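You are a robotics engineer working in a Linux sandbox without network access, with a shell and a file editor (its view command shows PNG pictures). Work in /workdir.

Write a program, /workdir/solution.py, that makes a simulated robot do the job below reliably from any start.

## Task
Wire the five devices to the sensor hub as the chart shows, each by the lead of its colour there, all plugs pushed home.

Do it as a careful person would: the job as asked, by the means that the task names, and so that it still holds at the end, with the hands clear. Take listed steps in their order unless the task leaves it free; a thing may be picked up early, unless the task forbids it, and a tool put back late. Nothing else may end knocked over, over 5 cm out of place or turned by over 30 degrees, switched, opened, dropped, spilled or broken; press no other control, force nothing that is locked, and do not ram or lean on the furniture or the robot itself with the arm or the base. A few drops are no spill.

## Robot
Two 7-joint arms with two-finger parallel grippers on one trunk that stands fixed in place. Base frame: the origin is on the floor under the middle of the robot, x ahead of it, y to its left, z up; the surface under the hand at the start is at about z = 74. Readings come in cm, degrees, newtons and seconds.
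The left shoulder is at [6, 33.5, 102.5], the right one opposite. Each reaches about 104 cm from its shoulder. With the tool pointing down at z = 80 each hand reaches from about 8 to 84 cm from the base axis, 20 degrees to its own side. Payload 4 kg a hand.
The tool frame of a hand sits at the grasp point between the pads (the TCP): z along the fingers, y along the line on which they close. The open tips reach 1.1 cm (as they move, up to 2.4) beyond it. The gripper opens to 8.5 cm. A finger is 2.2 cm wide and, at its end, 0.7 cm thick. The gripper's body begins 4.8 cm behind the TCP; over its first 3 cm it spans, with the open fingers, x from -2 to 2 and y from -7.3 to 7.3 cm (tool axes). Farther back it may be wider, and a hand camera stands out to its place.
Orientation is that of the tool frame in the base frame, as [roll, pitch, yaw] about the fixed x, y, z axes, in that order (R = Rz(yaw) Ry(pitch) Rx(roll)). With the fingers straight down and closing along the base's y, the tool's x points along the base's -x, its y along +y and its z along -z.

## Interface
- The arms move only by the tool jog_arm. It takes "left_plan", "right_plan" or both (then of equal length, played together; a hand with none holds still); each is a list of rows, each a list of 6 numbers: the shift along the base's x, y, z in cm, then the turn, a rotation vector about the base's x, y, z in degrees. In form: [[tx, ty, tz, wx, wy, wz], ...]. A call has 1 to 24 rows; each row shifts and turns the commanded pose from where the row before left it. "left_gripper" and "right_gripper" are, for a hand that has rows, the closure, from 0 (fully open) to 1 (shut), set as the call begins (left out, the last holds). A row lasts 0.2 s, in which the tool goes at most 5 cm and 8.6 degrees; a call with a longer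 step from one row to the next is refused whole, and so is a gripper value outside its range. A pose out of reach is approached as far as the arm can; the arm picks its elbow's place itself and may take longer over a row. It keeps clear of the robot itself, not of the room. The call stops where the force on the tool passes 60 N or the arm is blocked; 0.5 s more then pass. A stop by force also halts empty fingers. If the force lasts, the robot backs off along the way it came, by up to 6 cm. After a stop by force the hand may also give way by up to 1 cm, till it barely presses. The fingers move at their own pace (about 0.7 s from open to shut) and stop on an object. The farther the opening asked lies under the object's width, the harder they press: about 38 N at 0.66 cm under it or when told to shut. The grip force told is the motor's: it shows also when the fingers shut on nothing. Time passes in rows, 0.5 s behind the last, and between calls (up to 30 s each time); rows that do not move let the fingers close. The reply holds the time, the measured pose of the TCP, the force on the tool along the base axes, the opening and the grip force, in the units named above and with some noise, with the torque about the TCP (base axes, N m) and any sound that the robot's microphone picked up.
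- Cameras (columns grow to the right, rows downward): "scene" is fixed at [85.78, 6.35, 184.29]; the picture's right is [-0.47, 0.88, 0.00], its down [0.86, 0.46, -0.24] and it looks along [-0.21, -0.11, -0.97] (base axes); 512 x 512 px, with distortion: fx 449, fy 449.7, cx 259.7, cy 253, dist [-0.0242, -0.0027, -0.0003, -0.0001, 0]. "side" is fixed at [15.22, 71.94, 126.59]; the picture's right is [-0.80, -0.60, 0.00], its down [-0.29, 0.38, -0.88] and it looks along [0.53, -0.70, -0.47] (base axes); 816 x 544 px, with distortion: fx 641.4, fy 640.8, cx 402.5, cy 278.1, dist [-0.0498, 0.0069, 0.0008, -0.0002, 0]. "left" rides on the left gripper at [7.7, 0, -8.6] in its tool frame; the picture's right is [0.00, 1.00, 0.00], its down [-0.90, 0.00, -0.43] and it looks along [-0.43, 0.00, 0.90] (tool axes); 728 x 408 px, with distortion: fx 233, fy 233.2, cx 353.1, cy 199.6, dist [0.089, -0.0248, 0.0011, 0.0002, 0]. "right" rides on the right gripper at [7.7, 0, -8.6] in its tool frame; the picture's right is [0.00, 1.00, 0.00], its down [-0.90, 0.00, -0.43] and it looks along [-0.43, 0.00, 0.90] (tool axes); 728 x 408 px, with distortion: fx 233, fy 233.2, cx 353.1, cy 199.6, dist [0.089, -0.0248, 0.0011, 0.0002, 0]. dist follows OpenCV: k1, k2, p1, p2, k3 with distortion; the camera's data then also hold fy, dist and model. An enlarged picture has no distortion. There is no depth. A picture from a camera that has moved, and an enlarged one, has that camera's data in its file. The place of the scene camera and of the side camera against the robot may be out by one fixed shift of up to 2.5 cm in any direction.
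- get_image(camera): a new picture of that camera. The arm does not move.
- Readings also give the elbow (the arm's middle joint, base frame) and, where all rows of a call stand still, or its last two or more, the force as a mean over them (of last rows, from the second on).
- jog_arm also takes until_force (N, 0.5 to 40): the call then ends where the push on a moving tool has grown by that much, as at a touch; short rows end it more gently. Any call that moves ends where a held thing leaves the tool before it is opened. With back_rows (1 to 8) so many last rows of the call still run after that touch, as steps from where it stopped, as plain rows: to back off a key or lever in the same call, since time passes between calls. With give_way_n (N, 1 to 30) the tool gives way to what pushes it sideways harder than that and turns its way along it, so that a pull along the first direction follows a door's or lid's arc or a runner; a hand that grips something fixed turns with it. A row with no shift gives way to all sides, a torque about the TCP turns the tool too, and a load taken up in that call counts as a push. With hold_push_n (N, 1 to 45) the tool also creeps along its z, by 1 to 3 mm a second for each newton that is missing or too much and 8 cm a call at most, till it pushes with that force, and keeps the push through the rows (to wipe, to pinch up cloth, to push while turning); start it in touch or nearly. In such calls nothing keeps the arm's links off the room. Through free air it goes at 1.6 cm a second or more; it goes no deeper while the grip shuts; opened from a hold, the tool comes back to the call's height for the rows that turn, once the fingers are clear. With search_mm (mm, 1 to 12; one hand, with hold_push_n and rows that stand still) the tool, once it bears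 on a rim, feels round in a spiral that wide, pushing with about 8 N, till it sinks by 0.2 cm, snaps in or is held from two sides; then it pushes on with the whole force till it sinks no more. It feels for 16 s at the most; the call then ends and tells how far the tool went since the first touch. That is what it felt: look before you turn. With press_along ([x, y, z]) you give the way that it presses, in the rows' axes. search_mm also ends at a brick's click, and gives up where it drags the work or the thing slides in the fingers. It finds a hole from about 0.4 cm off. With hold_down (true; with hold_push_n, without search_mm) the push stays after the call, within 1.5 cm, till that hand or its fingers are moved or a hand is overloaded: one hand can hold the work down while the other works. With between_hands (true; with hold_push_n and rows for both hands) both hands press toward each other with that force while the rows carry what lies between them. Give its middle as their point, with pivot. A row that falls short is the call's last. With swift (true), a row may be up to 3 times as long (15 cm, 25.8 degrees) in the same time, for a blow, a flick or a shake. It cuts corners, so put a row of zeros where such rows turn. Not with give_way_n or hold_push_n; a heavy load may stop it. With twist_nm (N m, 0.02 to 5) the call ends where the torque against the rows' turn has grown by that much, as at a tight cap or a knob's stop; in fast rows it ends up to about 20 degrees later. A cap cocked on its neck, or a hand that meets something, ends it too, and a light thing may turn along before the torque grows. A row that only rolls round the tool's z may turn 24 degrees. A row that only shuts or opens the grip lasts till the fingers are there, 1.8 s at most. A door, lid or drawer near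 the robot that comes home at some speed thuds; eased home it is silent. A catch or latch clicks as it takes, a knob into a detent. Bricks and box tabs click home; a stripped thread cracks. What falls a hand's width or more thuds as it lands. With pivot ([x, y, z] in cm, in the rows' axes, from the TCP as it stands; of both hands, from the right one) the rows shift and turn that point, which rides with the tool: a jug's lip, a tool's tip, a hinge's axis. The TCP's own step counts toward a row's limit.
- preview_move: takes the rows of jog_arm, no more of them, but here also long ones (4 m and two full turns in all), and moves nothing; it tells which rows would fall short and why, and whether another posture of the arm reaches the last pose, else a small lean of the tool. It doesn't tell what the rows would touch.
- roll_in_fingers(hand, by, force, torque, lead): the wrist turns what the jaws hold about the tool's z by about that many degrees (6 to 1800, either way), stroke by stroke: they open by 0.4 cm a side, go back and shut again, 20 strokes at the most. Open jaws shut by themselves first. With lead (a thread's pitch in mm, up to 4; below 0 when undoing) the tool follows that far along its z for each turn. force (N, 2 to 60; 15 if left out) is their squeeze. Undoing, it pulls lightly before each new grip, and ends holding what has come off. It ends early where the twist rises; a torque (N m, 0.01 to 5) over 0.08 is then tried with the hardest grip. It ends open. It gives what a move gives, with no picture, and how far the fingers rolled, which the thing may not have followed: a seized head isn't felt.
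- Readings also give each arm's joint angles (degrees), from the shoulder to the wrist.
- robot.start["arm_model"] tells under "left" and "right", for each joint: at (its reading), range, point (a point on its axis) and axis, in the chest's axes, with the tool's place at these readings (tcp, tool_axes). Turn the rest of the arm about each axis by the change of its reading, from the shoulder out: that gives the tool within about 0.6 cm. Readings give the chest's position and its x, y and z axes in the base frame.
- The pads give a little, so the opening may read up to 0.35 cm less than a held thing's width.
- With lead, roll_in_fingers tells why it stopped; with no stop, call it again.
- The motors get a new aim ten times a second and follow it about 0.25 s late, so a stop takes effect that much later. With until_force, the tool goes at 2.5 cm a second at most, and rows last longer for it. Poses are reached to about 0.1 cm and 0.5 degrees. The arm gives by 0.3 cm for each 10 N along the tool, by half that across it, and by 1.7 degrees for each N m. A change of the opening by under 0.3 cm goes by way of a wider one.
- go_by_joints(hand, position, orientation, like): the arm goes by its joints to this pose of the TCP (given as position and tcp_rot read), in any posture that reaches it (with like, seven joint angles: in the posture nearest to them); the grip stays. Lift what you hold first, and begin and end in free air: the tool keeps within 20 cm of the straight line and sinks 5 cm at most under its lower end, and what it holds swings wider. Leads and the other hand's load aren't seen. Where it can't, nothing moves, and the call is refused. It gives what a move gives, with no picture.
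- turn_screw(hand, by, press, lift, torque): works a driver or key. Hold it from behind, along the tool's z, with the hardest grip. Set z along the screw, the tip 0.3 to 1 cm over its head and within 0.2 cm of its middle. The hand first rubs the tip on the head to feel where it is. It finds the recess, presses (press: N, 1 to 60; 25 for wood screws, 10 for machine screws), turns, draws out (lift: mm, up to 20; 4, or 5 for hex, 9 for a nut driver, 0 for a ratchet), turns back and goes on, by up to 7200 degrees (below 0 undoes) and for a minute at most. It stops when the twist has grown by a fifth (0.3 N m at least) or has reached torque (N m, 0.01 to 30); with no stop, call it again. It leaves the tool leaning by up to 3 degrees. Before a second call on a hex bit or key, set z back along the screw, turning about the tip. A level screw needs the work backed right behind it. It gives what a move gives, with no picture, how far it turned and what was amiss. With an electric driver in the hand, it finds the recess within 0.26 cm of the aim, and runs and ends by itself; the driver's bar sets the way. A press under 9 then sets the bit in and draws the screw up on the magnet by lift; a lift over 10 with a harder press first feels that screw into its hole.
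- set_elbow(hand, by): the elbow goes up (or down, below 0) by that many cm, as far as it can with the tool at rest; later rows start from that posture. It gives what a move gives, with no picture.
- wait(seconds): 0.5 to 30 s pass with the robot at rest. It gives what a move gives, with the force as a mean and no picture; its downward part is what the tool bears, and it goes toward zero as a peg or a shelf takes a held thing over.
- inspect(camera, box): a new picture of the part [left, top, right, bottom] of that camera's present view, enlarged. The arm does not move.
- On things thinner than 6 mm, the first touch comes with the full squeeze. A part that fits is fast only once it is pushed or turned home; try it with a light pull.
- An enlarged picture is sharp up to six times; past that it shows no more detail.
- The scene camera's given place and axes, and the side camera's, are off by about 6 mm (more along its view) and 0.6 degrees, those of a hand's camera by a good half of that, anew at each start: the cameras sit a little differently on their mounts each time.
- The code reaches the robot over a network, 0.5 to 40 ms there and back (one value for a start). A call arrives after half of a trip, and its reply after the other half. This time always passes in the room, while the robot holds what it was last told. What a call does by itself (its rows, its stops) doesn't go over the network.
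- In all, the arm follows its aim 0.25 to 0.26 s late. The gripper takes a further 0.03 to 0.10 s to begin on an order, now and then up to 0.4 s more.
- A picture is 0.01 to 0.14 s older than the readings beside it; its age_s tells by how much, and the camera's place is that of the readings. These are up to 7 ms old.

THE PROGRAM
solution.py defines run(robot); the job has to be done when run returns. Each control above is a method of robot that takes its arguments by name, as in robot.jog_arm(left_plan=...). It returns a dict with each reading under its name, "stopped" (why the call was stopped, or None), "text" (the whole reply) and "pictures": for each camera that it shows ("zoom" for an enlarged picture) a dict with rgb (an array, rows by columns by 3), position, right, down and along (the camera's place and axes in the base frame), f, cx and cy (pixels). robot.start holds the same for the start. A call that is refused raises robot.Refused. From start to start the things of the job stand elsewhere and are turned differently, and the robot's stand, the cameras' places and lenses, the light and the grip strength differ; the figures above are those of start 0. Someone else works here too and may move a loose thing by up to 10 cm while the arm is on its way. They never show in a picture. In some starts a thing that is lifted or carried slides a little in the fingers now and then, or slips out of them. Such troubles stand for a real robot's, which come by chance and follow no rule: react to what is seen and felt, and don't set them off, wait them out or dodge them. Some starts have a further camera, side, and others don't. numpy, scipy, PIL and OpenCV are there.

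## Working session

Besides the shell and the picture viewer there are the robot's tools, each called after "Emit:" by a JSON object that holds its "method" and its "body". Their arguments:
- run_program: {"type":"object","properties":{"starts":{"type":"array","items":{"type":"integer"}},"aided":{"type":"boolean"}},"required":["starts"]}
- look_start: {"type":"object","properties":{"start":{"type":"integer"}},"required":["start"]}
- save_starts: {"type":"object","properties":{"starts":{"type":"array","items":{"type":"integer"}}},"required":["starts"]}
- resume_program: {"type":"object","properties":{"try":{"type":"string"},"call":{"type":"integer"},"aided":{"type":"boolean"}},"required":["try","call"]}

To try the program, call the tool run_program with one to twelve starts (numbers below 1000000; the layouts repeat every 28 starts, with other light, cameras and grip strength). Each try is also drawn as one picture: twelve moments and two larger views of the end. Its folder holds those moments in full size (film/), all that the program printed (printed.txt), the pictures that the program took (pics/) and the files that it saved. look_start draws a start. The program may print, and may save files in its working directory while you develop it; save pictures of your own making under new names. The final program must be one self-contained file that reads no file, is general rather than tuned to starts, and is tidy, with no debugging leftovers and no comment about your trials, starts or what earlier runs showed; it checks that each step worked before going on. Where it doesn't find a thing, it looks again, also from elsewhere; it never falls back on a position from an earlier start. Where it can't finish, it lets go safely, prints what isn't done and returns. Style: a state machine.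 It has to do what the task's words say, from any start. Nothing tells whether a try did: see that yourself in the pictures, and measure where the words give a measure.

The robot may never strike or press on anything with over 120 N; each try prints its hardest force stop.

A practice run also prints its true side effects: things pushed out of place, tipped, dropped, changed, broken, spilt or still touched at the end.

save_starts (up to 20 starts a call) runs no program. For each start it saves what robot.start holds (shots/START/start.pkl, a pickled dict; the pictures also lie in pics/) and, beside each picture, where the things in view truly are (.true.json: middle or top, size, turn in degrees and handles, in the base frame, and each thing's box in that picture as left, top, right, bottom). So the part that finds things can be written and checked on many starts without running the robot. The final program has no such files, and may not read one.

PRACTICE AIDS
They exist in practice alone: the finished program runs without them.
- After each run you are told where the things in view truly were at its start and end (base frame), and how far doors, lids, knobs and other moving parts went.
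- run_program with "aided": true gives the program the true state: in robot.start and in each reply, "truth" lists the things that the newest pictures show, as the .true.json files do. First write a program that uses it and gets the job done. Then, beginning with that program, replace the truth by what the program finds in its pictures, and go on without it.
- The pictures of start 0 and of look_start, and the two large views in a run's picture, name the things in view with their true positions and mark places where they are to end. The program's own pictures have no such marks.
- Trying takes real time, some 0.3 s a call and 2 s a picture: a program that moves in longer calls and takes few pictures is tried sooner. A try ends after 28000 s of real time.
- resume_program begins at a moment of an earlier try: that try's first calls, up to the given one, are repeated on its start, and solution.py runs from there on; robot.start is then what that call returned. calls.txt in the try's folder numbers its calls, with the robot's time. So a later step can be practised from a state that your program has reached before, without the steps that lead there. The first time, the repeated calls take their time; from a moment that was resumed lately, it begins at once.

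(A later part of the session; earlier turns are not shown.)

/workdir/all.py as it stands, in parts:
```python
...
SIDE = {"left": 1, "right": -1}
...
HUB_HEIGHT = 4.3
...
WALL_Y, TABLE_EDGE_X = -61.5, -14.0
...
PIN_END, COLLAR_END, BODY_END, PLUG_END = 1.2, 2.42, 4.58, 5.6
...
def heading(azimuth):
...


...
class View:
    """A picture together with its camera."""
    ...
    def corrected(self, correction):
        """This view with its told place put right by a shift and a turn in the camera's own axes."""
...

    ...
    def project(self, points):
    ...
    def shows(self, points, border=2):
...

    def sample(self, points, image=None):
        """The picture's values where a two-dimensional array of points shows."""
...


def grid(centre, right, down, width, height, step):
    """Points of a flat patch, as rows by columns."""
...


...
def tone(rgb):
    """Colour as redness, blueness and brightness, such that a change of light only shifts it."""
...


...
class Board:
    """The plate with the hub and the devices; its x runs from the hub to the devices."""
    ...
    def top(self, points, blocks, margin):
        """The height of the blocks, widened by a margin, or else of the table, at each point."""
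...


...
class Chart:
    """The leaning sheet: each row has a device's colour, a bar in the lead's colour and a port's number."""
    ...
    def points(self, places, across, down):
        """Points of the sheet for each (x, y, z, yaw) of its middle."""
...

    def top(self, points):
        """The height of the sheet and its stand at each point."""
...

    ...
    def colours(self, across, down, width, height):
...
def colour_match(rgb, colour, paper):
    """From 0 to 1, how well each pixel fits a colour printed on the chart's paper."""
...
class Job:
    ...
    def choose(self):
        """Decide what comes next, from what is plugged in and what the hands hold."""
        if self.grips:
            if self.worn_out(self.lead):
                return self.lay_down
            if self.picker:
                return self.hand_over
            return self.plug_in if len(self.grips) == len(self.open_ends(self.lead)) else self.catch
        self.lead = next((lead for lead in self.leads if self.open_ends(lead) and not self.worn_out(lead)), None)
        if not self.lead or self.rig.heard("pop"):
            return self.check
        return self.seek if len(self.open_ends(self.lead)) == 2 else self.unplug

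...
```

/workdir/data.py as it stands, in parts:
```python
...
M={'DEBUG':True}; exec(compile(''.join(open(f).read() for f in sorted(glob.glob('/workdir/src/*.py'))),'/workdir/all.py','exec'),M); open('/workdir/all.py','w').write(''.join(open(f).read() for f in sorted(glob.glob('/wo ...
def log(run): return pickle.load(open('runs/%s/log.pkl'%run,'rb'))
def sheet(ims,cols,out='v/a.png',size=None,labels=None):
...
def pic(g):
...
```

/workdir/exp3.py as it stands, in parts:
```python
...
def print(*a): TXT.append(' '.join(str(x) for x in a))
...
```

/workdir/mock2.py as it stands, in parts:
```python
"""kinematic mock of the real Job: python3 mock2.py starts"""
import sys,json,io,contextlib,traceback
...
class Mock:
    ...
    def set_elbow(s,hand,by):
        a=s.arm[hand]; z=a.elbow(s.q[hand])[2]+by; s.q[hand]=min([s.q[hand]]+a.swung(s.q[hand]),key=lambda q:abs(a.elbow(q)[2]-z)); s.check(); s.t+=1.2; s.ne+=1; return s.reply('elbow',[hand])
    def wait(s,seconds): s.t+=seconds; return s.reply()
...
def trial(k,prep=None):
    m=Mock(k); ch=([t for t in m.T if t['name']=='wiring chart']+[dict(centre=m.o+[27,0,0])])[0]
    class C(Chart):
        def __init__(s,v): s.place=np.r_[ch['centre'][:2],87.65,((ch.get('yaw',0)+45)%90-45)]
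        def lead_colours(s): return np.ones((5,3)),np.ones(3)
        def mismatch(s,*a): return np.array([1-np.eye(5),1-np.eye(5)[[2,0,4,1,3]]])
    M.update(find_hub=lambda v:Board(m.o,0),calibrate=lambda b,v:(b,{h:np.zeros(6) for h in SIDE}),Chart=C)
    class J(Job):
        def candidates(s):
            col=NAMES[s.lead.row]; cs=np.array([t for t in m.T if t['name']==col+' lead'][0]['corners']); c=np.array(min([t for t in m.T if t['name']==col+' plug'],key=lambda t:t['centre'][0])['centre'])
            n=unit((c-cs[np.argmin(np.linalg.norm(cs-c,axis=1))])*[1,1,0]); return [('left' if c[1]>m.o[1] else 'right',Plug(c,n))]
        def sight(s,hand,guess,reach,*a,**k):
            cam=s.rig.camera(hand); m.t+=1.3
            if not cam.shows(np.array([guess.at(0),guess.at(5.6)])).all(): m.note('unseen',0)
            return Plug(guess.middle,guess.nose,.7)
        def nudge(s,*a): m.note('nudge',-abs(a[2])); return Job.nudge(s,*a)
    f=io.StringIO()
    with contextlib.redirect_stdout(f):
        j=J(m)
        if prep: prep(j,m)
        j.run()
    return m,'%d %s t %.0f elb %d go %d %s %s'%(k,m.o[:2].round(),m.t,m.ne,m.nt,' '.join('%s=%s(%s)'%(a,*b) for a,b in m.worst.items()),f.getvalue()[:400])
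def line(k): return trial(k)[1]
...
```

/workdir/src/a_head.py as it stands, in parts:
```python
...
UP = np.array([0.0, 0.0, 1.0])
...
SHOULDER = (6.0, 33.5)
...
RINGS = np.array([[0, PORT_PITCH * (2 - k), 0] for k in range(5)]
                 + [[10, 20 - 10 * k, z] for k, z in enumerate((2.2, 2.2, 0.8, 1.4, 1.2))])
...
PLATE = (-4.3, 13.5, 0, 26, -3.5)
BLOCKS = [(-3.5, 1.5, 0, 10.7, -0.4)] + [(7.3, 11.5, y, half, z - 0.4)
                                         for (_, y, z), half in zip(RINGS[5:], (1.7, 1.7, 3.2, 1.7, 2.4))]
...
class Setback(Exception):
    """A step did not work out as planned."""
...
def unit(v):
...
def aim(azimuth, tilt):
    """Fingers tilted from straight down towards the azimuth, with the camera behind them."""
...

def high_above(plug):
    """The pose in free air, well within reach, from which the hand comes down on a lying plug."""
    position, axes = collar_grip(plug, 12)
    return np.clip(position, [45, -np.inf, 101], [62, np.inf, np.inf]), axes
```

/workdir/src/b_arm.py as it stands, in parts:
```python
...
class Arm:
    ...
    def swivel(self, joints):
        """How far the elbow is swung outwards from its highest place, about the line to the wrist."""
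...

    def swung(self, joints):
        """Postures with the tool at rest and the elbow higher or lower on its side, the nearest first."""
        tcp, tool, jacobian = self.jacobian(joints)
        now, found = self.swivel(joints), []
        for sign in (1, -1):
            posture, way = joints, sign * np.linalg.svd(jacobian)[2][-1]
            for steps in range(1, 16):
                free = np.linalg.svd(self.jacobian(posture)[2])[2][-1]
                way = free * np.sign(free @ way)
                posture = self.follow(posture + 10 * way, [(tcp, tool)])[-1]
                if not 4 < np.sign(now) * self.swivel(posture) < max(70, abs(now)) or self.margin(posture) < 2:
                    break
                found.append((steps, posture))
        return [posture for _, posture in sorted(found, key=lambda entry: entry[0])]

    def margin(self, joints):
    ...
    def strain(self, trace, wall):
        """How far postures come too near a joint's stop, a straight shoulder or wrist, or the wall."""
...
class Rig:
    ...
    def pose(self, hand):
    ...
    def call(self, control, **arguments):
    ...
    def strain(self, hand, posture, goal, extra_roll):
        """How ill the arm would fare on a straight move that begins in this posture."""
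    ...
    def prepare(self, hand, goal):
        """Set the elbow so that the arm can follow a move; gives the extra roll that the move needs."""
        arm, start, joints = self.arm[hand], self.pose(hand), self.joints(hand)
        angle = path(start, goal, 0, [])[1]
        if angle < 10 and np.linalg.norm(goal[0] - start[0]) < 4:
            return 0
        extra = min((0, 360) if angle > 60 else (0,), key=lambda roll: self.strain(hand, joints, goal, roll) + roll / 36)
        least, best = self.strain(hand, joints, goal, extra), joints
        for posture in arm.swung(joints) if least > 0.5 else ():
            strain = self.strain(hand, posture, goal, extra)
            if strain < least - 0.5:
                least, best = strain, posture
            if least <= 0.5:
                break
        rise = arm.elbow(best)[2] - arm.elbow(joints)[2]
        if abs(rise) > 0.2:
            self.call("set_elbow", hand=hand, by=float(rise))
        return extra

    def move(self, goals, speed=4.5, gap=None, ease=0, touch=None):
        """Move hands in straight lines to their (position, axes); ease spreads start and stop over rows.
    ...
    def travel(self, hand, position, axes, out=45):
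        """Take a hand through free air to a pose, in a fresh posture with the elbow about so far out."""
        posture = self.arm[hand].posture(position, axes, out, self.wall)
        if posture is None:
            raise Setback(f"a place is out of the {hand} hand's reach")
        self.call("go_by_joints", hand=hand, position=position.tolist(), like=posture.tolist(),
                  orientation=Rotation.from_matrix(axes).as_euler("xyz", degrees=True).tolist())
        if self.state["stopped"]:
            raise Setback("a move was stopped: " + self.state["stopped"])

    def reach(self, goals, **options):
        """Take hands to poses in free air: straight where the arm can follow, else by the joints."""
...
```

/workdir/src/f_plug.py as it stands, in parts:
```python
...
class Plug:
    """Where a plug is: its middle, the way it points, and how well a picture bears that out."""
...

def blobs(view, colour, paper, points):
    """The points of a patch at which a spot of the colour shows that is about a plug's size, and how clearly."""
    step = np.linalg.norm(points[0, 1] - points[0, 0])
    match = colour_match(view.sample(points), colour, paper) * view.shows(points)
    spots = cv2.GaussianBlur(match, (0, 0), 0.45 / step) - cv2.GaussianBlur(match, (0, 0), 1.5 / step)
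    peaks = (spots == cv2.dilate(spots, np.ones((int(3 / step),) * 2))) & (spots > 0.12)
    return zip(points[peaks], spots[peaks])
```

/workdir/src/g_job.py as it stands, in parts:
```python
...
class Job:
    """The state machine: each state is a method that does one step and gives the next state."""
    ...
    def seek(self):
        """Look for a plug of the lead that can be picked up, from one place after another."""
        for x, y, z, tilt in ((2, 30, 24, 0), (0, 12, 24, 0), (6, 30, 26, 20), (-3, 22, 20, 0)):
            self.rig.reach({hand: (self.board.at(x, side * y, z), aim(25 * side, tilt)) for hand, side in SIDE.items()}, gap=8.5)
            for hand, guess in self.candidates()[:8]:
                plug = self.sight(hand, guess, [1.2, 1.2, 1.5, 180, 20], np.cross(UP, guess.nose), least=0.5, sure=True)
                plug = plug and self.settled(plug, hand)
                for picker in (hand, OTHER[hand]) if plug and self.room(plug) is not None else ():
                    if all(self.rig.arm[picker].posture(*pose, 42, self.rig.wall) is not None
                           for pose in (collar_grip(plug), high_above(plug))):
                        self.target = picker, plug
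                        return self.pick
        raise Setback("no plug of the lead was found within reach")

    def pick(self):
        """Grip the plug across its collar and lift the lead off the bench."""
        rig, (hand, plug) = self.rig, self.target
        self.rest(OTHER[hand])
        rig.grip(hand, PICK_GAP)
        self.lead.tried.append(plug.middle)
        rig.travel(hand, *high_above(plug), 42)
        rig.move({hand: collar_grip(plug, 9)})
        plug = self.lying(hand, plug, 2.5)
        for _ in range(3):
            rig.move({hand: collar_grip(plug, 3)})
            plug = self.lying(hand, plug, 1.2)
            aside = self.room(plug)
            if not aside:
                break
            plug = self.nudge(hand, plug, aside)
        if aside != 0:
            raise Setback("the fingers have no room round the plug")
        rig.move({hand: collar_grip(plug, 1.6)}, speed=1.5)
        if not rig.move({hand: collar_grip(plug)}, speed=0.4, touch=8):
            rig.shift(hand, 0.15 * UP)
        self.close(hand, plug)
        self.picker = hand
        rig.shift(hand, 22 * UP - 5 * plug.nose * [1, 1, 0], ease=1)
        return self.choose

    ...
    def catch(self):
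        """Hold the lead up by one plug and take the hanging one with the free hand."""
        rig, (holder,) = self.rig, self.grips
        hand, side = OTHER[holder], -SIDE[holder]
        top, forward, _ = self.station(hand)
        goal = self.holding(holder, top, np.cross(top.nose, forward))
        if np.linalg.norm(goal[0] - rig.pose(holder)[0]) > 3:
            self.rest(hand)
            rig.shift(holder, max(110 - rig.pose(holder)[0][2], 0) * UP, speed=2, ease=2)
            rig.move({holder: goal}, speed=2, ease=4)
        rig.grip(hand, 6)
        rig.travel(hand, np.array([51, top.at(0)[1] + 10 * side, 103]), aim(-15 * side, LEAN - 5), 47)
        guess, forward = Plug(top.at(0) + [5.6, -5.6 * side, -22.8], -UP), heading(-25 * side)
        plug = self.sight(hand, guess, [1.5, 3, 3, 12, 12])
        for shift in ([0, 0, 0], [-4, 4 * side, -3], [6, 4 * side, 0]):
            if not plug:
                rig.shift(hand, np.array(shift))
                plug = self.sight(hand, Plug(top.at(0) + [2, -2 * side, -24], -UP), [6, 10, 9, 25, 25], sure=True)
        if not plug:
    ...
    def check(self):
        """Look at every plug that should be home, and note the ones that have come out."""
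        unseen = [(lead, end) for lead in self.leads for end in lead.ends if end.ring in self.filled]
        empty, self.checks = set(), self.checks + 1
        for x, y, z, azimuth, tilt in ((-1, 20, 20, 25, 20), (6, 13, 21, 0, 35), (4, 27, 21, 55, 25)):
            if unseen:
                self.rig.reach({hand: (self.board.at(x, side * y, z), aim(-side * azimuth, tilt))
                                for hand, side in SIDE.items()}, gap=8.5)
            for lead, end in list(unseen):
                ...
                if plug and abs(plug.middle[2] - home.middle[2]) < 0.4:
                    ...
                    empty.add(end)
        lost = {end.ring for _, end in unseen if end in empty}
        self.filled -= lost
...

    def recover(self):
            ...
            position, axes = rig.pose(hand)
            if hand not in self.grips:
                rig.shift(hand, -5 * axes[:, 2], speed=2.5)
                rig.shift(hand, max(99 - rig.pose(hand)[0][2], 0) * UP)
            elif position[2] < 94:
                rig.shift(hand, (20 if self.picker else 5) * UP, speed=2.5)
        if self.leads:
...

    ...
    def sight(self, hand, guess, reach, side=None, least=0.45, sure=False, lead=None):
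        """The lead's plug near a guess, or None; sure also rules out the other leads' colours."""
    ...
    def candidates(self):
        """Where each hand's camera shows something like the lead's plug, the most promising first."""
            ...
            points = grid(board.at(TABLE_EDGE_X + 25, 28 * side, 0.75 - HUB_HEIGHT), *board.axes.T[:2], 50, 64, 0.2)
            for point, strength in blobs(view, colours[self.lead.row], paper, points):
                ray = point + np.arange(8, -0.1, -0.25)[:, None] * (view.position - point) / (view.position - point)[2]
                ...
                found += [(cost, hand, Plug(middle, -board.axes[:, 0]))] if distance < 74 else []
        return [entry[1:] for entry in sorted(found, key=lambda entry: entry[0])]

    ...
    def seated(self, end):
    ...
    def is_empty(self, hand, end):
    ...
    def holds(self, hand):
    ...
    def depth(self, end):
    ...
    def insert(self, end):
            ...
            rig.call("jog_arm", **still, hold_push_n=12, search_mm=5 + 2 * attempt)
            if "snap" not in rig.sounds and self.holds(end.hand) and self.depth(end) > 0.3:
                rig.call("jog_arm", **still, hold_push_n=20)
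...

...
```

```bash
cd /workdir; cat > t_blob.py <<'E'
import sys,re
from data import *
from multiprocessing import Pool
cv2.setNumThreads(1)
NAMES=['grey','black','yellow','green','orange']
def glimpses(view, colour, paper, points):
    step = np.linalg.norm(points[0, 1] - points[0, 0])
    seen = view.sample(points) * view.shows(points)[..., None].astype(np.uint8)
    paint = cv2.GaussianBlur(colour_match(seen, colour, paper), (0, 0), 0.3 / step)
    tones = cv2.GaussianBlur(tone(seen), (0, 0), 0.15 / step)
    angles, scores = np.arange(0, 360, 15), []
    for angle in angles:
        def at(image, back, aside):
            shift = ((PLUG_END / 2 - back) * heading(angle) + aside * heading(angle + 90))[:2] / step
            return cv2.warpAffine(image, np.c_[np.eye(2), -shift], image.shape[1::-1], borderMode=cv2.BORDER_REPLICATE)
        left, body, right = (sum(at(tones, back, aside) for back in (2.9, 3.5, 4.1)) / 3 for aside in (-1.35, 0, 1.35))
        outline = np.minimum(*(np.linalg.norm(body - flank, axis=2) for flank in (left, right)))
        light = tones[..., 2]
        pin = np.maximum(np.min([at(light, *spot) for spot in ((0.5, -0.95), (0.5, 0.95), (-0.6, 0))], 0) - at(light, 0.55, 0), 0)
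        colour_ = np.min([at(paint, 3.5, 0), (at(paint, 2.9, 0) + at(paint, 4.1, 0)) / 2, (at(paint, 3.5, -0.5) + at(paint, 3.5, 0.5)) / 1.6], 0)
        scores.append(colour_ * outline / (outline + A) * (pin + C) / (pin + B))
    best = np.max(scores, 0)
    peaks = (best == cv2.dilate(best, np.ones((int(3 / step),) * 2))) & (best > 0.03)
    return list(zip(points[peaks], best[peaks], angles[np.argmax(scores, 0)[peaks]]))
A,B,C=0.2,0.6,0.03
def cases():
    for d in sorted(glob.glob('runs/017_start*')):
        G=pickle.load(open(d+'/log.pkl','rb')); l=[x for x in open(d+'/log.txt') if x.startswith('BOARD')][0]; o=np.array([float(v) for v in l.split('[')[1].split(']')[0].split()])
        cal={g['cam']:(g['correction'],g['colours']) for g in G if 'fit' in g}
        for g in [g for g in G if 'candidates' in g['tag']][:(22 if '15' in d[-3:] else 10)]: yield d[9:],o,g,cal[g['cam']]
def one(c):
    d,o,g,(corr,(colours,paper))=c; v=View(pic(g)).corrected(corr); b=Board(o,0); side=SIDE[g['cam']]; out=[]
    P=grid(b.at(TABLE_EDGE_X+25,28*side,0.75-HUB_HEIGHT),*b.axes.T[:2],50,64,0.2)
    for row,name in enumerate(NAMES):
        T=[np.array(t['centre']) for t in g['truth'] if t['name']==name+' plug' and t['centre'][2]<76.5 and t['centre'][0]<o[0]+20 and side*(t['centre'][1]-o[1])>0]
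        if not T: continue
        t=T[0]; t=v.position+(t-v.position)*(74.75-v.position[2])/(t[2]-v.position[2]); r=[]
        for f in (blobs,glimpses):
            B_=sorted([x for x in f(v,colours[row],paper,P) if x[0][0]<o[0]+24],key=lambda x:-x[1]); k=[i for i,x in enumerate(B_) if np.linalg.norm(x[0]-t)<2.5]
            r+=[k[0],np.linalg.norm(B_[k[0]][0]-t),B_[k[0]][1],B_[1 if k[0]==0 else 0][1] if len(B_)>1 else 0] if k else [99,0,0,0]
        out.append((d,g['n'],name,*r))
    return out
if __name__=='__main__':
    with Pool(2) as p: R=sum(p.map(one,list(cases())),[])
    for name in NAMES:
        X=np.array([r[3:] for r in R if r[2]==name]); print(name,len(X),*['| rank0 %d rank<4 %d err %s s %s other %s'%((X[:,j]==0).sum(),(X[:,j]<4).sum(),np.percentile(X[X[:,j]<99,j+1],[50,100]).round(1),np.percentile(X[:,j+2],[5,50]).round(2),np.percentile(X[:,j+3],[50,95]).round(2)) for j in(0,4)])
    for r in R:
        if r[7]>0 or r[8]>1: print(r[:3],np.round(r[3:],2))
E
time python t_blob.py
```

```text
grey 57 | rank0 38 rank<4 46 err [0.8 1.7] s [0.   0.54] other [0.48 0.53] | rank0 9 rank<4 35 err [0.2 1.4] s [0.21 0.3 ] other [0.34 0.38]
black 40 | rank0 39 rank<4 40 err [0.9 1. ] s [0.51 0.56] other [0.44 0.47] | rank0 0 rank<4 6 err [0.2 1.8] s [0.21 0.27] other [0.36 0.42]
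yellow 17 | rank0 12 rank<4 17 err [1.  1.8] s [0.4  0.46] other [0.28 0.52] | rank0 17 rank<4 17 err [0.3 0.5] s [0.23 0.34] other [0.14 0.22]
green 29 | rank0 24 rank<4 29 err [0.9 1.1] s [0.5  0.59] other [0.   0.59] | rank0 29 rank<4 29 err [0.2 0.5] s [0.26 0.33] other [0.   0.12]
orange 66 | rank0 58 rank<4 63 err [1.  1.7] s [0.38 0.52] other [0.2  0.59] | rank0 63 rank<4 63 err [0.3 0.5] s [0.17 0.34] other [0.11 0.27]
('start0', 22, 'grey') [0.   0.87 0.59 0.48 3.   0.32 0.32 0.38]
('start0', 22, 'black') [0.   0.86 0.56 0.44 9.   0.14 0.3  0.39]
('start0', 33, 'grey') [0.   0.87 0.57 0.52 7.   0.16 0.28 0.38]
('start0', 33, 'black') [0.   0.86 0.54 0.47 5.   0.27 0.31 0.39]
('start0', 54, 'grey') [0.   0.68 0.59 0.48 3.   0.32 0.33 0.37]
('start0', 54, 'black') [0.   0.86 0.54 0.44 9.   0.28 0.28 0.4 ]
('start0', 65, 'grey') [0.   0.87 0.58 0.55 3.   0.08 0.32 0.35]
('start0', 65, 'black') [0.   0.86 0.53 0.46 5.   0.27 0.32 0.4 ]
('start0', 127, 'grey') [0.   0.68 0.59 0.49 3.   0.32 0.33 0.38]
('start0', 127, 'black') [ 0.    0.86  0.55  0.45 11.    0.13  0.28  0.41]
('start1', 23, 'grey') [0.   0.77 0.54 0.51 4.   0.23 0.27 0.34]
('start1', 23, 'black') [0.   0.77 0.57 0.42 4.   0.09 0.29 0.34]
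('start1', 85, 'grey') [0.   0.77 0.59 0.53 2.   0.25 0.29 0.36]
('start1', 85, 'black') [0.   0.57 0.59 0.43 4.   0.3  0.29 0.44]
('start1', 145, 'grey') [0.   0.77 0.59 0.51 3.   0.17 0.3  0.38]
('start1', 145, 'black') [0.   0.77 0.56 0.45 5.   0.3  0.29 0.42]
('start1', 207, 'grey') [0.   0.77 0.59 0.45 2.   0.17 0.29 0.33]
('start15', 22, 'black') [0.   0.56 0.56 0.41 4.   0.29 0.27 0.38]
('start15', 32, 'orange') [99  0  0  0 99  0  0  0]
('start15', 33, 'grey') [99.    0.    0.    0.   14.    0.91  0.22  0.39]
('start15', 33, 'black') [0.   0.57 0.58 0.41 4.   0.12 0.26 0.36]
('start15', 93, 'black') [0.   0.76 0.56 0.42 6.   0.29 0.26 0.4 ]
('start15', 162, 'black') [0.   0.76 0.58 0.47 5.   0.14 0.28 0.42]
('start15', 228, 'grey') [16.    0.47  0.22  0.48  1.    0.11  0.34  0.34]
('start15', 238, 'orange') [99  0  0  0 99  0  0  0]
('start15', 239, 'grey') [21.    1.48  0.21  0.51  8.    0.64  0.26  0.4 ]
('start15', 250, 'grey') [99  0  0  0 99  0  0  0]
('start15', 261, 'grey') [20.    1.63  0.21  0.47  1.    1.39  0.29  0.36]
('start15', 277, 'grey') [16.    0.47  0.23  0.47  1.    0.11  0.34  0.36]
('start15', 287, 'orange') [99  0  0  0 99  0  0  0]
('start15', 288, 'grey') [19.    1.68  0.21  0.49  8.    0.64  0.23  0.39]
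('start15', 299, 'grey') [99  0  0  0 99  0  0  0]
('start2', 24, 'grey') [0.   0.68 0.51 0.48 4.   0.06 0.31 0.35]
('start2', 24, 'black') [0.   0.88 0.56 0.45 8.   0.18 0.23 0.32]
('start2', 89, 'grey') [0.   0.68 0.53 0.48 2.   0.06 0.32 0.36]
('start2', 89, 'black') [0.   0.88 0.57 0.41 8.   0.08 0.25 0.31]
('start2', 157, 'grey') [0.   0.68 0.48 0.45 8.   0.06 0.29 0.36]
('start2', 157, 'black') [ 0.    0.88  0.53  0.45 12.    0.18  0.21  0.31]
('start2', 223, 'grey') [0.   0.88 0.52 0.47 4.   0.06 0.31 0.36]
('start27', 26, 'grey') [ 3.    1.12  0.44  0.46 10.    0.18  0.24  0.38]
('start27', 26, 'black') [1.   0.82 0.46 0.48 6.   0.18 0.19 0.34]
('start27', 87, 'grey') [0.   0.72 0.46 0.45 7.   0.16 0.25 0.36]
('start27', 87, 'black') [0.   0.82 0.48 0.45 8.   0.18 0.2  0.35]
('start27', 162, 'grey') [0.   0.57 0.5  0.45 6.   0.09 0.28 0.34]
('start27', 162, 'black') [0.   0.62 0.52 0.45 6.   0.18 0.22 0.35]
('start27', 230, 'grey') [0.   0.76 0.48 0.44 7.   0.12 0.27 0.36]
('start3', 22, 'grey') [0.   0.79 0.52 0.46 1.   0.24 0.31 0.32]
('start3', 22, 'black') [0.   0.79 0.54 0.43 4.   0.22 0.21 0.33]
('start3', 87, 'black') [0.   0.8  0.54 0.43 6.   0.12 0.22 0.37]
('start3', 150, 'grey') [0.   0.59 0.55 0.48 5.   0.25 0.27 0.33]
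('start3', 150, 'black') [0.   0.8  0.58 0.45 4.   0.22 0.24 0.38]
('start3', 214, 'grey') [0.   0.78 0.54 0.47 6.   0.25 0.25 0.32]
('start4', 23, 'grey') [1.   0.56 0.43 0.48 2.   0.22 0.32 0.36]
('start4', 23, 'black') [0.   0.79 0.55 0.46 6.   0.35 0.21 0.36]
('start4', 84, 'grey') [1.   0.75 0.45 0.49 2.   0.19 0.33 0.37]
('start4', 84, 'black') [ 0.    0.98  0.55  0.45 10.    0.35  0.21  0.35]
('start4', 160, 'black') [0.   0.89 0.55 0.45 8.   0.36 0.22 0.37]
('start4', 225, 'grey') [1.   0.56 0.44 0.49 2.   0.22 0.32 0.37]
('start5', 24, 'black') [0.   0.93 0.57 0.42 3.   0.15 0.27 0.34]
('start5', 84, 'grey') [1.   1.08 0.46 0.49 1.   0.13 0.32 0.33]
('start5', 84, 'black') [0.   0.93 0.57 0.4  3.   0.15 0.29 0.34]
('start5', 148, 'black') [0.   0.93 0.57 0.45 4.   0.13 0.29 0.38]
('start5', 210, 'grey') [1.   0.68 0.45 0.49 3.   0.17 0.31 0.33]
('start6', 22, 'grey') [0.   0.95 0.55 0.49 6.   0.45 0.26 0.3 ]
('start6', 22, 'black') [0.   0.86 0.56 0.44 4.   0.14 0.25 0.32]
('start6', 33, 'grey') [ 0.    1.13  0.55  0.54 17.    0.15  0.21  0.34]
('start6', 33, 'black') [0.   0.85 0.52 0.41 3.   1.79 0.28 0.31]
('start6', 93, 'grey') [0.   0.95 0.59 0.53 2.   0.45 0.29 0.31]
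('start6', 93, 'black') [0.   0.86 0.54 0.43 7.   0.14 0.26 0.36]
('start6', 161, 'grey') [0.   0.95 0.57 0.53 1.   0.17 0.3  0.31]
('start6', 161, 'black') [0.   0.86 0.56 0.46 7.   0.14 0.25 0.36]
('start7', 22, 'grey') [0.   1.02 0.54 0.53 4.   0.05 0.27 0.31]
('start7', 22, 'black') [0.   0.86 0.57 0.44 6.   0.24 0.26 0.35]
('start7', 83, 'grey') [0.   1.02 0.55 0.52 4.   0.22 0.29 0.35]
('start7', 83, 'black') [0.   0.86 0.55 0.43 7.   0.05 0.25 0.35]
('start7', 149, 'grey') [0.   0.82 0.55 0.52 5.   0.05 0.28 0.32]
('start7', 149, 'black') [0.   0.8  0.55 0.43 6.   0.18 0.24 0.39]
('start7', 212, 'grey') [0.   0.95 0.56 0.46 5.   0.13 0.28 0.31]
('start8', 22, 'grey') [0.   0.75 0.57 0.46 2.   0.1  0.3  0.32]
('start8', 22, 'black') [0.   0.85 0.55 0.41 3.   0.26 0.29 0.36]
('start8', 88, 'black') [0.   0.85 0.56 0.44 2.   0.07 0.31 0.4 ]
('start8', 152, 'grey') [0.   0.85 0.55 0.48 2.   0.09 0.29 0.33]
('start8', 152, 'black') [0.   0.85 0.54 0.46 6.   0.07 0.3  0.39]
('start8', 214, 'grey') [0.   0.85 0.56 0.47 1.   0.09 0.29 0.31]
('start9', 23, 'grey') [0.   0.67 0.56 0.51 2.   0.32 0.29 0.36]
('start9', 23, 'black') [0.   0.71 0.57 0.4  2.   0.14 0.32 0.36]
('start9', 83, 'grey') [0.   0.67 0.59 0.51 1.   0.39 0.32 0.37]
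('start9', 83, 'black') [0.   0.71 0.58 0.42 4.   0.14 0.3  0.36]
('start9', 150, 'grey') [0.   0.76 0.56 0.49 2.   0.34 0.3  0.35]
('start9', 150, 'black') [0.   0.71 0.57 0.45 6.   0.31 0.31 0.37]
('start9', 215, 'grey') [0.   0.58 0.59 0.5  1.   0.34 0.32 0.35]
real	2m1.289s
user	3m40.947s
sys	0m4.882s
```

```bash
cd /workdir; cat > t_blob2.py <<'E'
from t_blob import *
import t_blob
ims=[]
for d,n in (('start15',239),('start0',22),('start6',33),('start27',26)):
    c=[c for c in cases() if c[0]==d and c[2]['n']==n][0]; _,o,g,(corr,(colours,paper))=c; v=View(pic(g)).corrected(corr); b=Board(o,0); side=SIDE[g['cam']]
    P=grid(b.at(TABLE_EDGE_X+25,28*side,0.75-HUB_HEIGHT),*b.axes.T[:2],50,64,0.2); im=cv2.resize(v.sample(P),None,fx=2,fy=2,interpolation=cv2.INTER_CUBIC)
    for row,col in ((0,(255,0,0)),(1,(0,0,255))):
        for i,(p,s,a) in enumerate(sorted([x for x in glimpses(v,colours[row],paper,P) if x[0][0]<o[0]+24],key=lambda x:-x[1])[:9]):
            u=((p-P[0,0])[:2]/.1).astype(int); w=(u+28*heading(a)[:2]).astype(int); cv2.arrowedLine(im,tuple(2*u-w),tuple(w),col,1,tipLength=.1); cv2.putText(im,str(i),tuple(u),0,.45,col,1)
    ims.append(im[:,:420])
sheet(ims,4)
E
python t_blob2.py
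```

```text
(no output)
```

View /workdir/v/a.png

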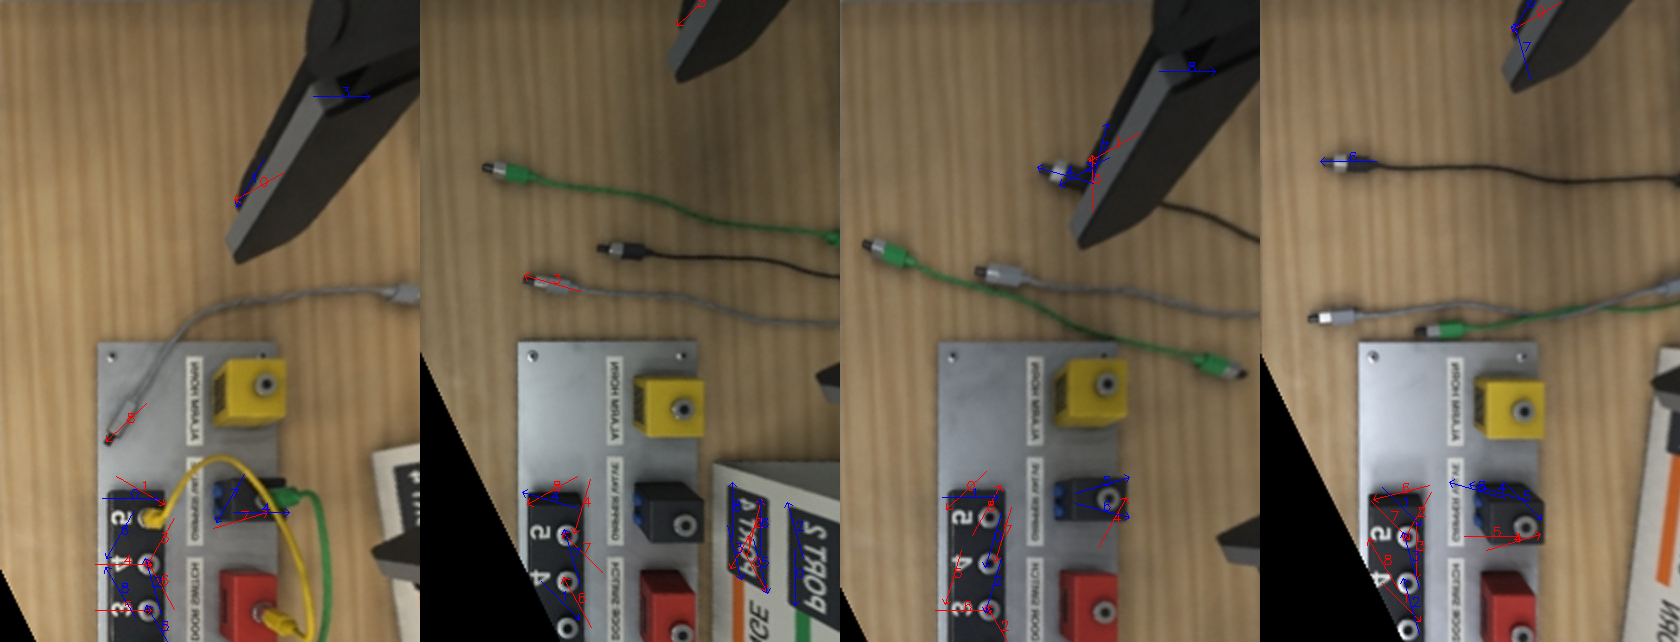

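```bash
cd /workdir; python - <<'E'
p='src/f_plug.py'; s=open(p).read()
s=s[:s.index('def blobs')]+'''def glimpses(view, colour, paper, points):
    """Rough plugs on a level patch of points: a stretch of the colour that stands out and has a dark pin ahead."""
    step, axes = np.linalg.norm(points[0, 1] - points[0, 0]), unit(points[[0, 1], [1, 0]] - points[0, 0])
    seen = view.sample(points)
    paint = cv2.GaussianBlur(colour_match(seen, colour, paper), (0, 0), 0.3 / step)
    tones = cv2.GaussianBlur(tone(seen), (0, 0), 0.15 / step)

    def score(nose):
        def at(image, back, aside):
            shift = axes @ ((PLUG_END / 2 - back) * nose + aside * np.cross(UP, nose)) / step
            return cv2.warpAffine(image, np.c_[np.eye(2), -shift], image.shape[1::-1], borderMode=cv2.BORDER_REPLICATE)

        left, body, right = (sum(at(tones, back, aside) for back in (2.9, 3.5, 4.1)) / 3 for aside in (-1.35, 0, 1.35))
        outline = np.minimum(np.linalg.norm(body - left, axis=2), np.linalg.norm(body - right, axis=2))
        pin, *around = (at(tones[..., 2], *spot) for spot in ((0.55, 0), (0.5, -0.95), (0.5, 0.95), (-0.6, 0)))
        dark = np.maximum(np.min(around, 0) - pin, 0)
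        painted = np.min([at(paint, 3.5, 0), (at(paint, 2.9, 0) + at(paint, 4.1, 0)) / 2,
                          (at(paint, 3.5, -0.5) + at(paint, 3.5, 0.5)) / 1.6], 0)
        return painted * outline / (outline + 0.2) * (dark + 0.03) / (dark + 0.6)

    noses = np.array([heading(azimuth) for azimuth in range(0, 360, 15)])
    scores = np.array([score(nose) for nose in noses])
    best = scores.max(0) * view.shows(points)
    peaks = (best == cv2.dilate(best, np.ones((int(3 / step),) * 2))) & (best > 0.04)
    return [Plug(*found) for found in zip(points[peaks], noses[scores.argmax(0)[peaks]], best[peaks])]
'''
open(p,'w').write(s)

p='src/g_job.py'; s=open(p).read()
a=s.index('            for point, strength in blobs('); b=s.index('        return [entry[1:] for entry in sorted(found')
s=s[:a]+'''            for plug in glimpses(view, colours[self.lead.row], paper, points):
                back = view.position - plug.middle
                ray = plug.middle + np.arange(8, -0.1, -0.25)[:, None] * back / back[2]
                plug.middle = ray[np.argmax(ray[:, 2] < board.top(ray, [PLATE, *BLOCKS], 0) + 0.8)]
                distance = np.linalg.norm(plug.middle[:2] - [SHOULDER[0], side * SHOULDER[1]])
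                doubts = [(ray[:, 2] < np.maximum(board.top(ray, BLOCKS, 0.5), self.chart.top(ray))).any(),
                          0.6 * (view.project(plug.middle)[1] > view.centre[1] + 0.1 * view.fy),
                          0.5 * sum(np.linalg.norm(plug.middle - place) < 3 for place in self.lead.tried),
                          max(distance - 58, 0) / 15]
                found += [(sum(doubts) - np.log(plug.score), hand, plug)] if distance < 74 else []
'''+s[b:]
s=s.replace('''            for hand, guess in self.candidates()[:8]:
                plug = self.sight(hand, guess, [1.2, 1.2, 1.5, 180, 20], np.cross(UP, guess.nose), least=0.5, sure=True)
''','''            for hand, guess in self.candidates()[:5]:
                self.lead.tried.append(guess.middle)
                plug = self.sight(hand, guess, [1.2, 1.2, 1.5, 180, 20], np.cross(UP, guess.nose), least=0.55, sure=True)
''').replace('''        self.lead.tried.append(plug.middle)
''','')
s=s.replace('''            if "snap" not in rig.sounds and self.holds(end.hand) and self.depth(end) > 0.3:''','''            if self.holds(end.hand) and self.depth(end) > 0.3:''')
a=s.index('        for x, y, z, azimuth, tilt in ((-1, 20, 20, 25, 20)'); b=s.index('        lost = {end.ring')
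s=s[:a]+'''        for x, y, z, azimuth, tilt in ((-1, 20, 21, 15, 20), (6, 13, 21, 0, 35), (12, 25, 21, 0, 0)):
            if unseen:
                self.rig.reach({hand: (self.board.at(x, side * y, z), aim(-side * azimuth, tilt))
                                for hand, side in SIDE.items()}, gap=8.5)
            for lead, end in list(unseen):
                home = self.seated(end)
                for hand in sorted(SIDE, key=lambda hand: -SIDE[hand] * RINGS[end.ring, 1]):
                    plug = self.sight(hand, home, [1.5, 0.3, 0.3, 5, 5], least=0.42, lead=lead)
                    if plug and abs(plug.middle[2] - home.middle[2]) < 0.65:
                        unseen.remove((lead, end))
                        break
                    if plug and plug.score > 0.55 or self.is_empty(hand, end):
                        empty.add(end)
'''+s[b:]
s=s.replace('''            rig.shift(holder, max(110 - rig.pose(holder)[0][2], 0) * UP, speed=2, ease=2)
            rig.move({holder: goal}, speed=2, ease=4)
''','''            rig.shift(holder, max(112 - rig.pose(holder)[0][2], 0) * UP, speed=2, ease=2)
            rig.reach({holder: goal}, speed=2, ease=4)
''')
s=s.replace('''            if hand not in self.grips:
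                rig.shift(hand, -5 * axes[:, 2], speed=2.5)
                rig.shift(hand, max(99 - rig.pose(hand)[0][2], 0) * UP)
            elif position[2] < 94:
''','''            if hand not in self.grips and not 98 < position[2] < 108:
                rig.shift(hand, -5 * axes[:, 2], speed=2.5)
                rig.shift(hand, max(99 - rig.pose(hand)[0][2], 0) * UP)
            elif hand in self.grips and position[2] < 94:
''')
open(p,'w').write(s)

p='src/b_arm.py'; s=open(p).read()
s=s.replace('''                if not 4 < np.sign(now) * self.swivel(posture) < max(70, abs(now)) or self.margin(posture) < 2:
''','''                if not min(least, now) < self.swivel(posture) < max(70, now) or self.margin(posture) < 2:
''').replace('''    def swung(self, joints):
        """Postures with the tool at rest and the elbow higher or lower on its side, the nearest first."""
''','''    def swung(self, joints, least):
        """Postures with the tool at rest and the elbow swung, down to the least swivel; the nearest first."""
''')
s=s.replace('''        least, best = self.strain(hand, joints, goal, extra), joints
        for posture in arm.swung(joints) if least > 0.5 else ():
''','''        least, best, free = self.strain(hand, joints, goal, extra), joints, start[0][2] > 97
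        for posture in arm.swung(joints, -12 if free else 15) if least > 0.5 else ():
''').replace('''        if abs(rise) > 0.2:
            self.call("set_elbow", hand=hand, by=float(rise))
''','''        if best is not joints and free and min(arm.swivel(best), arm.swivel(joints)) < 30:
            self.go(hand, *start, best)     # near its top, the elbow's height says little about its place
        elif abs(rise) > 0.2:
            self.call("set_elbow", hand=hand, by=float(rise))
''')
s=s.replace('''            raise Setback(f"a place is out of the {hand} hand's reach")
        self.call("go_by_joints"''','''            raise Setback(f"a place is out of the {hand} hand's reach")
        self.go(hand, position, axes, posture)

    def go(self, hand, position, axes, posture):
        self.call("go_by_joints"''')
open(p,'w').write(s)
p='mock2.py'; s=open(p).read()
s=s.replace("a.swung(s.q[hand])","a.swung(s.q[hand],12)")
open(p,'w').write(s)
p='src/a_head.py'; s=open(p).read()
s=s.replace("\n\n\n\ndef high_above","\n\n\ndef high_above").rstrip('\n')+"\n\n\n"
open(p,'w').write(s)
E
cat > t_cand.py <<'E'
from t_blob import cases,NAMES,Pool
from data import *
import time,types
def one(c):
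    d,o,g,(corr,col)=c; v=View(pic(g)).corrected(corr); out=[]
    j=Job.__new__(Job); j.board=Board(o,0); j.colours={h:col for h in SIDE}; j.rig=types.SimpleNamespace(look=lambda h:v)
    l=[x for x in open('runs/017_%s/log.txt'%d) if x.startswith('BOARD')][0]; j.chart=Chart.__new__(Chart); j.chart.place=np.array([float(x) for x in l.split('} [')[1].split(']')[0].split()]); side=SIDE[g['cam']]
    M['SIDE']={g['cam']:side}
    for row,name in enumerate(NAMES):
        T=[np.array(t['centre']) for t in g['truth'] if t['name']==name+' plug' and t['centre'][2]<76.5 and t['centre'][0]<o[0]+20 and side*(t['centre'][1]-o[1])>0]
        if not T: continue
        j.lead=types.SimpleNamespace(row=row,tried=[]); t0=time.time(); C=j.candidates(); k=[i for i,x in enumerate(C) if np.linalg.norm(x[1].middle-T[0])<2.5]
        out.append((d,g['n'],name,k[0] if k else 99,round(np.linalg.norm(C[k[0]][1].middle-T[0]),1) if k else 0,time.time()-t0))
    return out
if __name__=='__main__':
    with Pool(2) as p: R=sum(p.map(one,list(cases())),[])
    print(len(R),np.mean([r[-1] for r in R]),[r[:5] for r in R if r[3]>0 or r[4]>.8])
E
python t_cand.py
```

```text
209 0.990453441747638 [('start1', 23, 'grey', 1, np.float64(0.2)), ('start15', 32, 'orange', 99, 0), ('start15', 33, 'grey', 0, np.float64(0.9)), ('start15', 238, 'orange', 99, 0), ('start15', 250, 'grey', 99, 0), ('start15', 261, 'grey', 0, np.float64(1.4)), ('start15', 287, 'orange', 99, 0), ('start15', 299, 'grey', 99, 0)]
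```

```bash
cd /workdir; cat > mock3.py <<'E'
from mock2 import *
import inspect as I
def lose(state,count,which,after=False):
    def prep(j,m):
        inner=getattr(j,state); n=[0]
        def f():
            n[0]+=1
            if n[0]==count:
                h=list(j.grips)[0] if which is None else j.lead.ends[which].hand; m.op[h]=3; raise Setback('lost')
            return inner()
        f.__name__=state; setattr(j,state,f)
    return prep
def laydown(state,count):
    def prep(j,m):
        inner=getattr(j,state); n=[0]
        def f():
            n[0]+=1
            return j.lay_down if n[0]==count else inner()
        f.__name__=state; setattr(j,state,f)
    return prep
def both(*P):
    return lambda j,m:[p(j,m) for p in P]
def job(a):
    k,kind=a
    P={0:both(*[lose('plug_in',3*i+2+i,1) for i in range(5)]), 1:both(*[lose('plug_in',3*i+1,0) for i in range(5)]), 2:both(*[lose('plug_in',3*i+1,1) for i in range(5)]),3:both(laydown('hand_over',1),laydown('hand_over',3),laydown('catch',3),laydown('catch',6),laydown('plug_in',5))}[kind]
    l=trial(k,P)[1]; return 'kind %d '%kind+re.sub(r'\S+-speed\S+ |nudge\S+ |plug_in: lost\n','',l).replace('\n',' / ')
if __name__=='__main__':
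    with Pool(2) as p:
        for l in p.imap(job,[(int(k),kind) for k in sys.argv[1:] for kind in range(4)]): print(l,flush=True)
E
sed -i 's/f.getvalue()\[:400\]/f.getvalue()[:900]/' mock2.py; time python mock3.py 27 1 22 4
```

```text
kind 0 27 [43. 12.] t 748 elb 10 go 32 wall=1.7(survey:855) arms=7.9(catch:981) travelz=15.7(seek:890) cable=12.2(catch:965) plug_in: the plug has left the right hand / plug_in: the plug has left the right hand / plug_in: the plug has left the right hand / plug_in: the plug has left the right hand / plug_in: the plug has left the right hand / plug_in: the plug has left the right hand / lay_down: the lead was put down / plug_in: the plug has left the left hand / plug_in: the plug has left the left hand / plug_in: the plug has left the left hand / plug_in: the plug has left the left hand / plug_in: the plug has left the left hand / lay_down: the lead was put down / Not done: the lead of the chart's row 3, to port 5, is not home. / Not done: the lead of the chart's row 4, to port 2, is not home. / 
kind 1 27 [43. 12.] t 739 elb 15 go 34 wall=0.9(lay_down:1035) arms=7.9(catch:981) travelz=15.7(seek:890) cable=12.2(catch:965) rj2=1.9(lay_down:1033) rlim7=-0.2(lay_down:1033) plug_in: the plug has left the left hand / plug_in: the plug has left the left hand / plug_in: the plug has left the left hand / plug_in: the plug has left the left hand / plug_in: the plug has left the left hand / lay_down: the lead was put down / Not done: the lead of the chart's row 3, to port 5, is not home. / 
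kind 2 27 [43. 12.] t 746 elb 10 go 32 wall=1.7(survey:855) arms=7.9(catch:981) travelz=15.7(seek:890) cable=12.2(catch:965) plug_in: the plug has left the right hand / plug_in: the plug has left the right hand / plug_in: the plug has left the right hand / plug_in: the plug has left the right hand / plug_in: the plug has left the right hand / lay_down: the lead was put down / plug_in: the plug has left the left hand / plug_in: the plug has left the left hand / plug_in: the plug has left the left hand / plug_in: the plug has left the left hand / plug_in: the plug has left the left hand / plug_in: the plug has left the left hand / lay_down: the lead was put down / Not done: the lead of the chart's row 3, to port 5, is not home. / Not done: the lead of the chart's row 4, to port 2, is not home. / 
kind 3 27 [43. 12.] t 1092 elb 11 go 54 wall=1.7(survey:855) arms=7.9(catch:981) travelz=15.7(seek:890) cable=12.2(catch:965) llim7=-5.9(lay_down:1033) lay_down: the lead was put down / lay_down: the lead was put down / lay_down: the lead was put down / lay_down: the lead was put down / lay_down: the lead was put down / 
kind 0 1 [48. -8.] t 705 elb 1 go 18 wall=3.3(plug_in:1003) arms=7.9(catch:981) travelz=15.3(survey:853) cable=12.2(catch:965) plug_in: the plug has left the right hand / plug_in: the plug has left the right hand / plug_in: the plug has left the right hand / plug_in: the plug has left the right hand / plug_in: the plug has left the right hand / plug_in: the plug has left the right hand / lay_down: the lead was put down / plug_in: the plug has left the left hand / plug_in: the plug has left the left hand / plug_in: the plug has left the left hand / plug_in: the plug has left the left hand / plug_in: the plug has left the left hand / lay_down: the lead was put down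 / Not done: the lead of the chart's row 3, to port 5, is not home. / Not done: the lead of the chart's row 4, to port 2, is not home. / 
kind 1 1 [48. -8.] t 695 elb 3 go 20 wall=-5.7(lay_down:1035) arms=7.9(catch:981) travelz=15.3(survey:853) cable=12.2(catch:965) rlim7=-9.5(recover:1075) plug_in: the plug has left the left hand / plug_in: the plug has left the left hand / plug_in: the plug has left the left hand / plug_in: the plug has left the left hand / plug_in: the plug has left the left hand / lay_down: the lead was put down / Not done: the lead of the chart's row 3, to port 5, is not home. / 
kind 2 1 [48. -8.] t 705 elb 1 go 18 wall=3.3(plug_in:1003) arms=7.9(catch:981) travelz=15.3(survey:853) cable=12.2(catch:965) plug_in: the plug has left the right hand / plug_in: the plug has left the right hand / plug_in: the plug has left the right hand / plug_in: the plug has left the right hand / plug_in: the plug has left the right hand / lay_down: the lead was put down / plug_in: the plug has left the left hand / plug_in: the plug has left the left hand / plug_in: the plug has left the left hand / plug_in: the plug has left the left hand / plug_in: the plug has left the left hand / plug_in: the plug has left the left hand / lay_down: the lead was put down / Not done: the lead of the chart's row 3, to port 5, is not home. / Not done: the lead of the chart's row 4, to port 2, is not home. / 
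kind 3 1 [48. -8.] t 1014 elb 3 go 29 wall=3.2(recover:1075) arms=7.9(catch:981) travelz=15.3(survey:853) cable=12.2(catch:965) lay_down: the lead was put down / lay_down: the lead was put down / lay_down: the lead was put down / lay_down: the lead was put down / lay_down: the lead was put down / 
kind 0 22 [58. -3.] t 703 elb 6 go 16 wall=1.8(plug_in:1000) arms=7.9(catch:981) travelz=19.3(catch:965) cable=12.2(catch:965) rj6=-5.3(plug_in:994) plug_in: the plug has left the right hand / plug_in: the plug has left the right hand / plug_in: the plug has left the right hand / plug_in: the plug has left the right hand / plug_in: the plug has left the right hand / plug_in: the plug has left the right hand / lay_down: the lead was put down / plug_in: the plug has left the left hand / plug_in: the plug has left the left hand / plug_in: the plug has left the left hand / plug_in: the plug has left the left hand / plug_in: the plug has left the left hand / lay_down: the lead was put down / Not done: the lead of the chart's row 3, to port 5, is not home. / Not done: the lead of the chart's row 4, to port 2, is not home. / 
kind 1 22 [58. -3.] t 693 elb 6 go 17 wall=1.8(plug_in:1000) arms=7.9(catch:981) travelz=19.3(catch:965) cable=12.2(catch:965) rlim7=-58.7(lay_down:1034) rlim4=-103.6(recover:1074) rj6=-5.3(plug_in:994) plug_in: the plug has left the left hand / plug_in: the plug has left the left hand / plug_in: the plug has left the left hand / plug_in: the plug has left the left hand / plug_in: the plug has left the left hand / lay_down: the lead was put down / Not done: the lead of the chart's row 3, to port 5, is not home. / 
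kind 2 22 [58. -3.] t 703 elb 6 go 16 wall=1.8(plug_in:1000) arms=7.9(catch:981) travelz=19.3(catch:965) cable=12.2(catch:965) rj6=-5.3(plug_in:994) plug_in: the plug has left the right hand / plug_in: the plug has left the right hand / plug_in: the plug has left the right hand / plug_in: the plug has left the right hand / plug_in: the plug has left the right hand / lay_down: the lead was put down / plug_in: the plug has left the left hand / plug_in: the plug has left the left hand / plug_in: the plug has left the left hand / plug_in: the plug has left the left hand / plug_in: the plug has left the left hand / plug_in: the plug has left the left hand / lay_down: the lead was put down / Not done: the lead of the chart's row 3, to port 5, is not home. / Not done: the lead of the chart's row 4, to port 2, is not home. / 
kind 3 22 [58. -3.] t 958 elb 9 go 26 wall=1.8(plug_in:1000) arms=7.9(catch:981) travelz=19.3(catch:965) llim6=-8.9(lay_down:1033) llim4=-105.0(recover:1074) cable=9.9(catch:965) rlim6=-9.1(lay_down:1033) rlim4=-103.8(hand_over:950) llim7=-57.7(lay_down:1034) rj6=-5.3(plug_in:994) lay_down: the left hand fell short of its goal / lay_down: the right hand fell short of its goal / lay_down: the lead was put down / lay_down: the lead was put down / lay_down: the lead was put down / 
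kind 0 4 [58.  7.] t 722 elb 12 go 22 wall=2.1(survey:855) arms=7.9(catch:981) travelz=20.4(catch:965) cable=12.2(catch:965) lj6=2.4(plug_in:998) plug_in: the plug has left the right hand / plug_in: the plug has left the right hand / plug_in: the plug has left the right hand / plug_in: the plug has left the right hand / plug_in: the plug has left the right hand / plug_in: the plug has left the right hand / lay_down: the lead was put down / plug_in: the plug has left the left hand / plug_in: the plug has left the left hand / plug_in: the plug has left the left hand / plug_in: the plug has left the left hand / plug_in: the plug has left the left hand / lay_down: the lead was put down / Not done: the lead of the chart's row 3, to port 5, is not home. / Not done: the lead of the chart's row 4, to port 2, is not home. / 
kind 1 4 [58.  7.] t 711 elb 11 go 23 wall=2.1(survey:855) arms=7.9(catch:981) travelz=20.4(catch:965) cable=12.2(catch:965) rlim7=-46.2(lay_down:1034) rlim4=-105.0(recover:1074) lj6=2.4(plug_in:998) plug_in: the plug has left the left hand / plug_in: the plug has left the left hand / plug_in: the plug has left the left hand / plug_in: the plug has left the left hand / plug_in: the plug has left the left hand / lay_down: the lead was put down / Not done: the lead of the chart's row 3, to port 5, is not home. / 
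kind 2 4 [58.  7.] t 723 elb 13 go 22 wall=2.1(survey:855) arms=7.9(catch:981) travelz=20.4(catch:965) cable=12.2(catch:965) lj6=2.4(plug_in:998) plug_in: the plug has left the right hand / plug_in: the plug has left the right hand / plug_in: the plug has left the right hand / plug_in: the plug has left the right hand / plug_in: the plug has left the right hand / lay_down: the lead was put down / plug_in: the plug has left the left hand / plug_in: the plug has left the left hand / plug_in: the plug has left the left hand / plug_in: the plug has left the left hand / plug_in: the plug has left the left hand / plug_in: the plug has left the left hand / lay_down: the lead was put down / Not done: the lead of the chart's row 3, to port 5, is not home. / Not done: the lead of the chart's row 4, to port 2, is not home. / 
kind 3 4 [58.  7.] t 995 elb 13 go 41 wall=2.1(survey:855) arms=7.1(catch:965) travelz=20.1(lay_down:1032) llim6=-15.2(lay_down:1033) llim4=-103.9(hand_over:950) cable=7.8(catch:965) rlim6=-8.6(lay_down:1033) rlim4=-102.7(hand_over:939) llim7=-94.6(recover:1075) lj6=2.4(plug_in:998) lay_down: the left hand fell short of its goal / lay_down: the right hand fell short of its goal / lay_down: the lead was put down / lay_down: the lead was put down / lay_down: the lead was put down / 
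real	4m3.263s
user	7m17.668s
sys	0m0.352s
```

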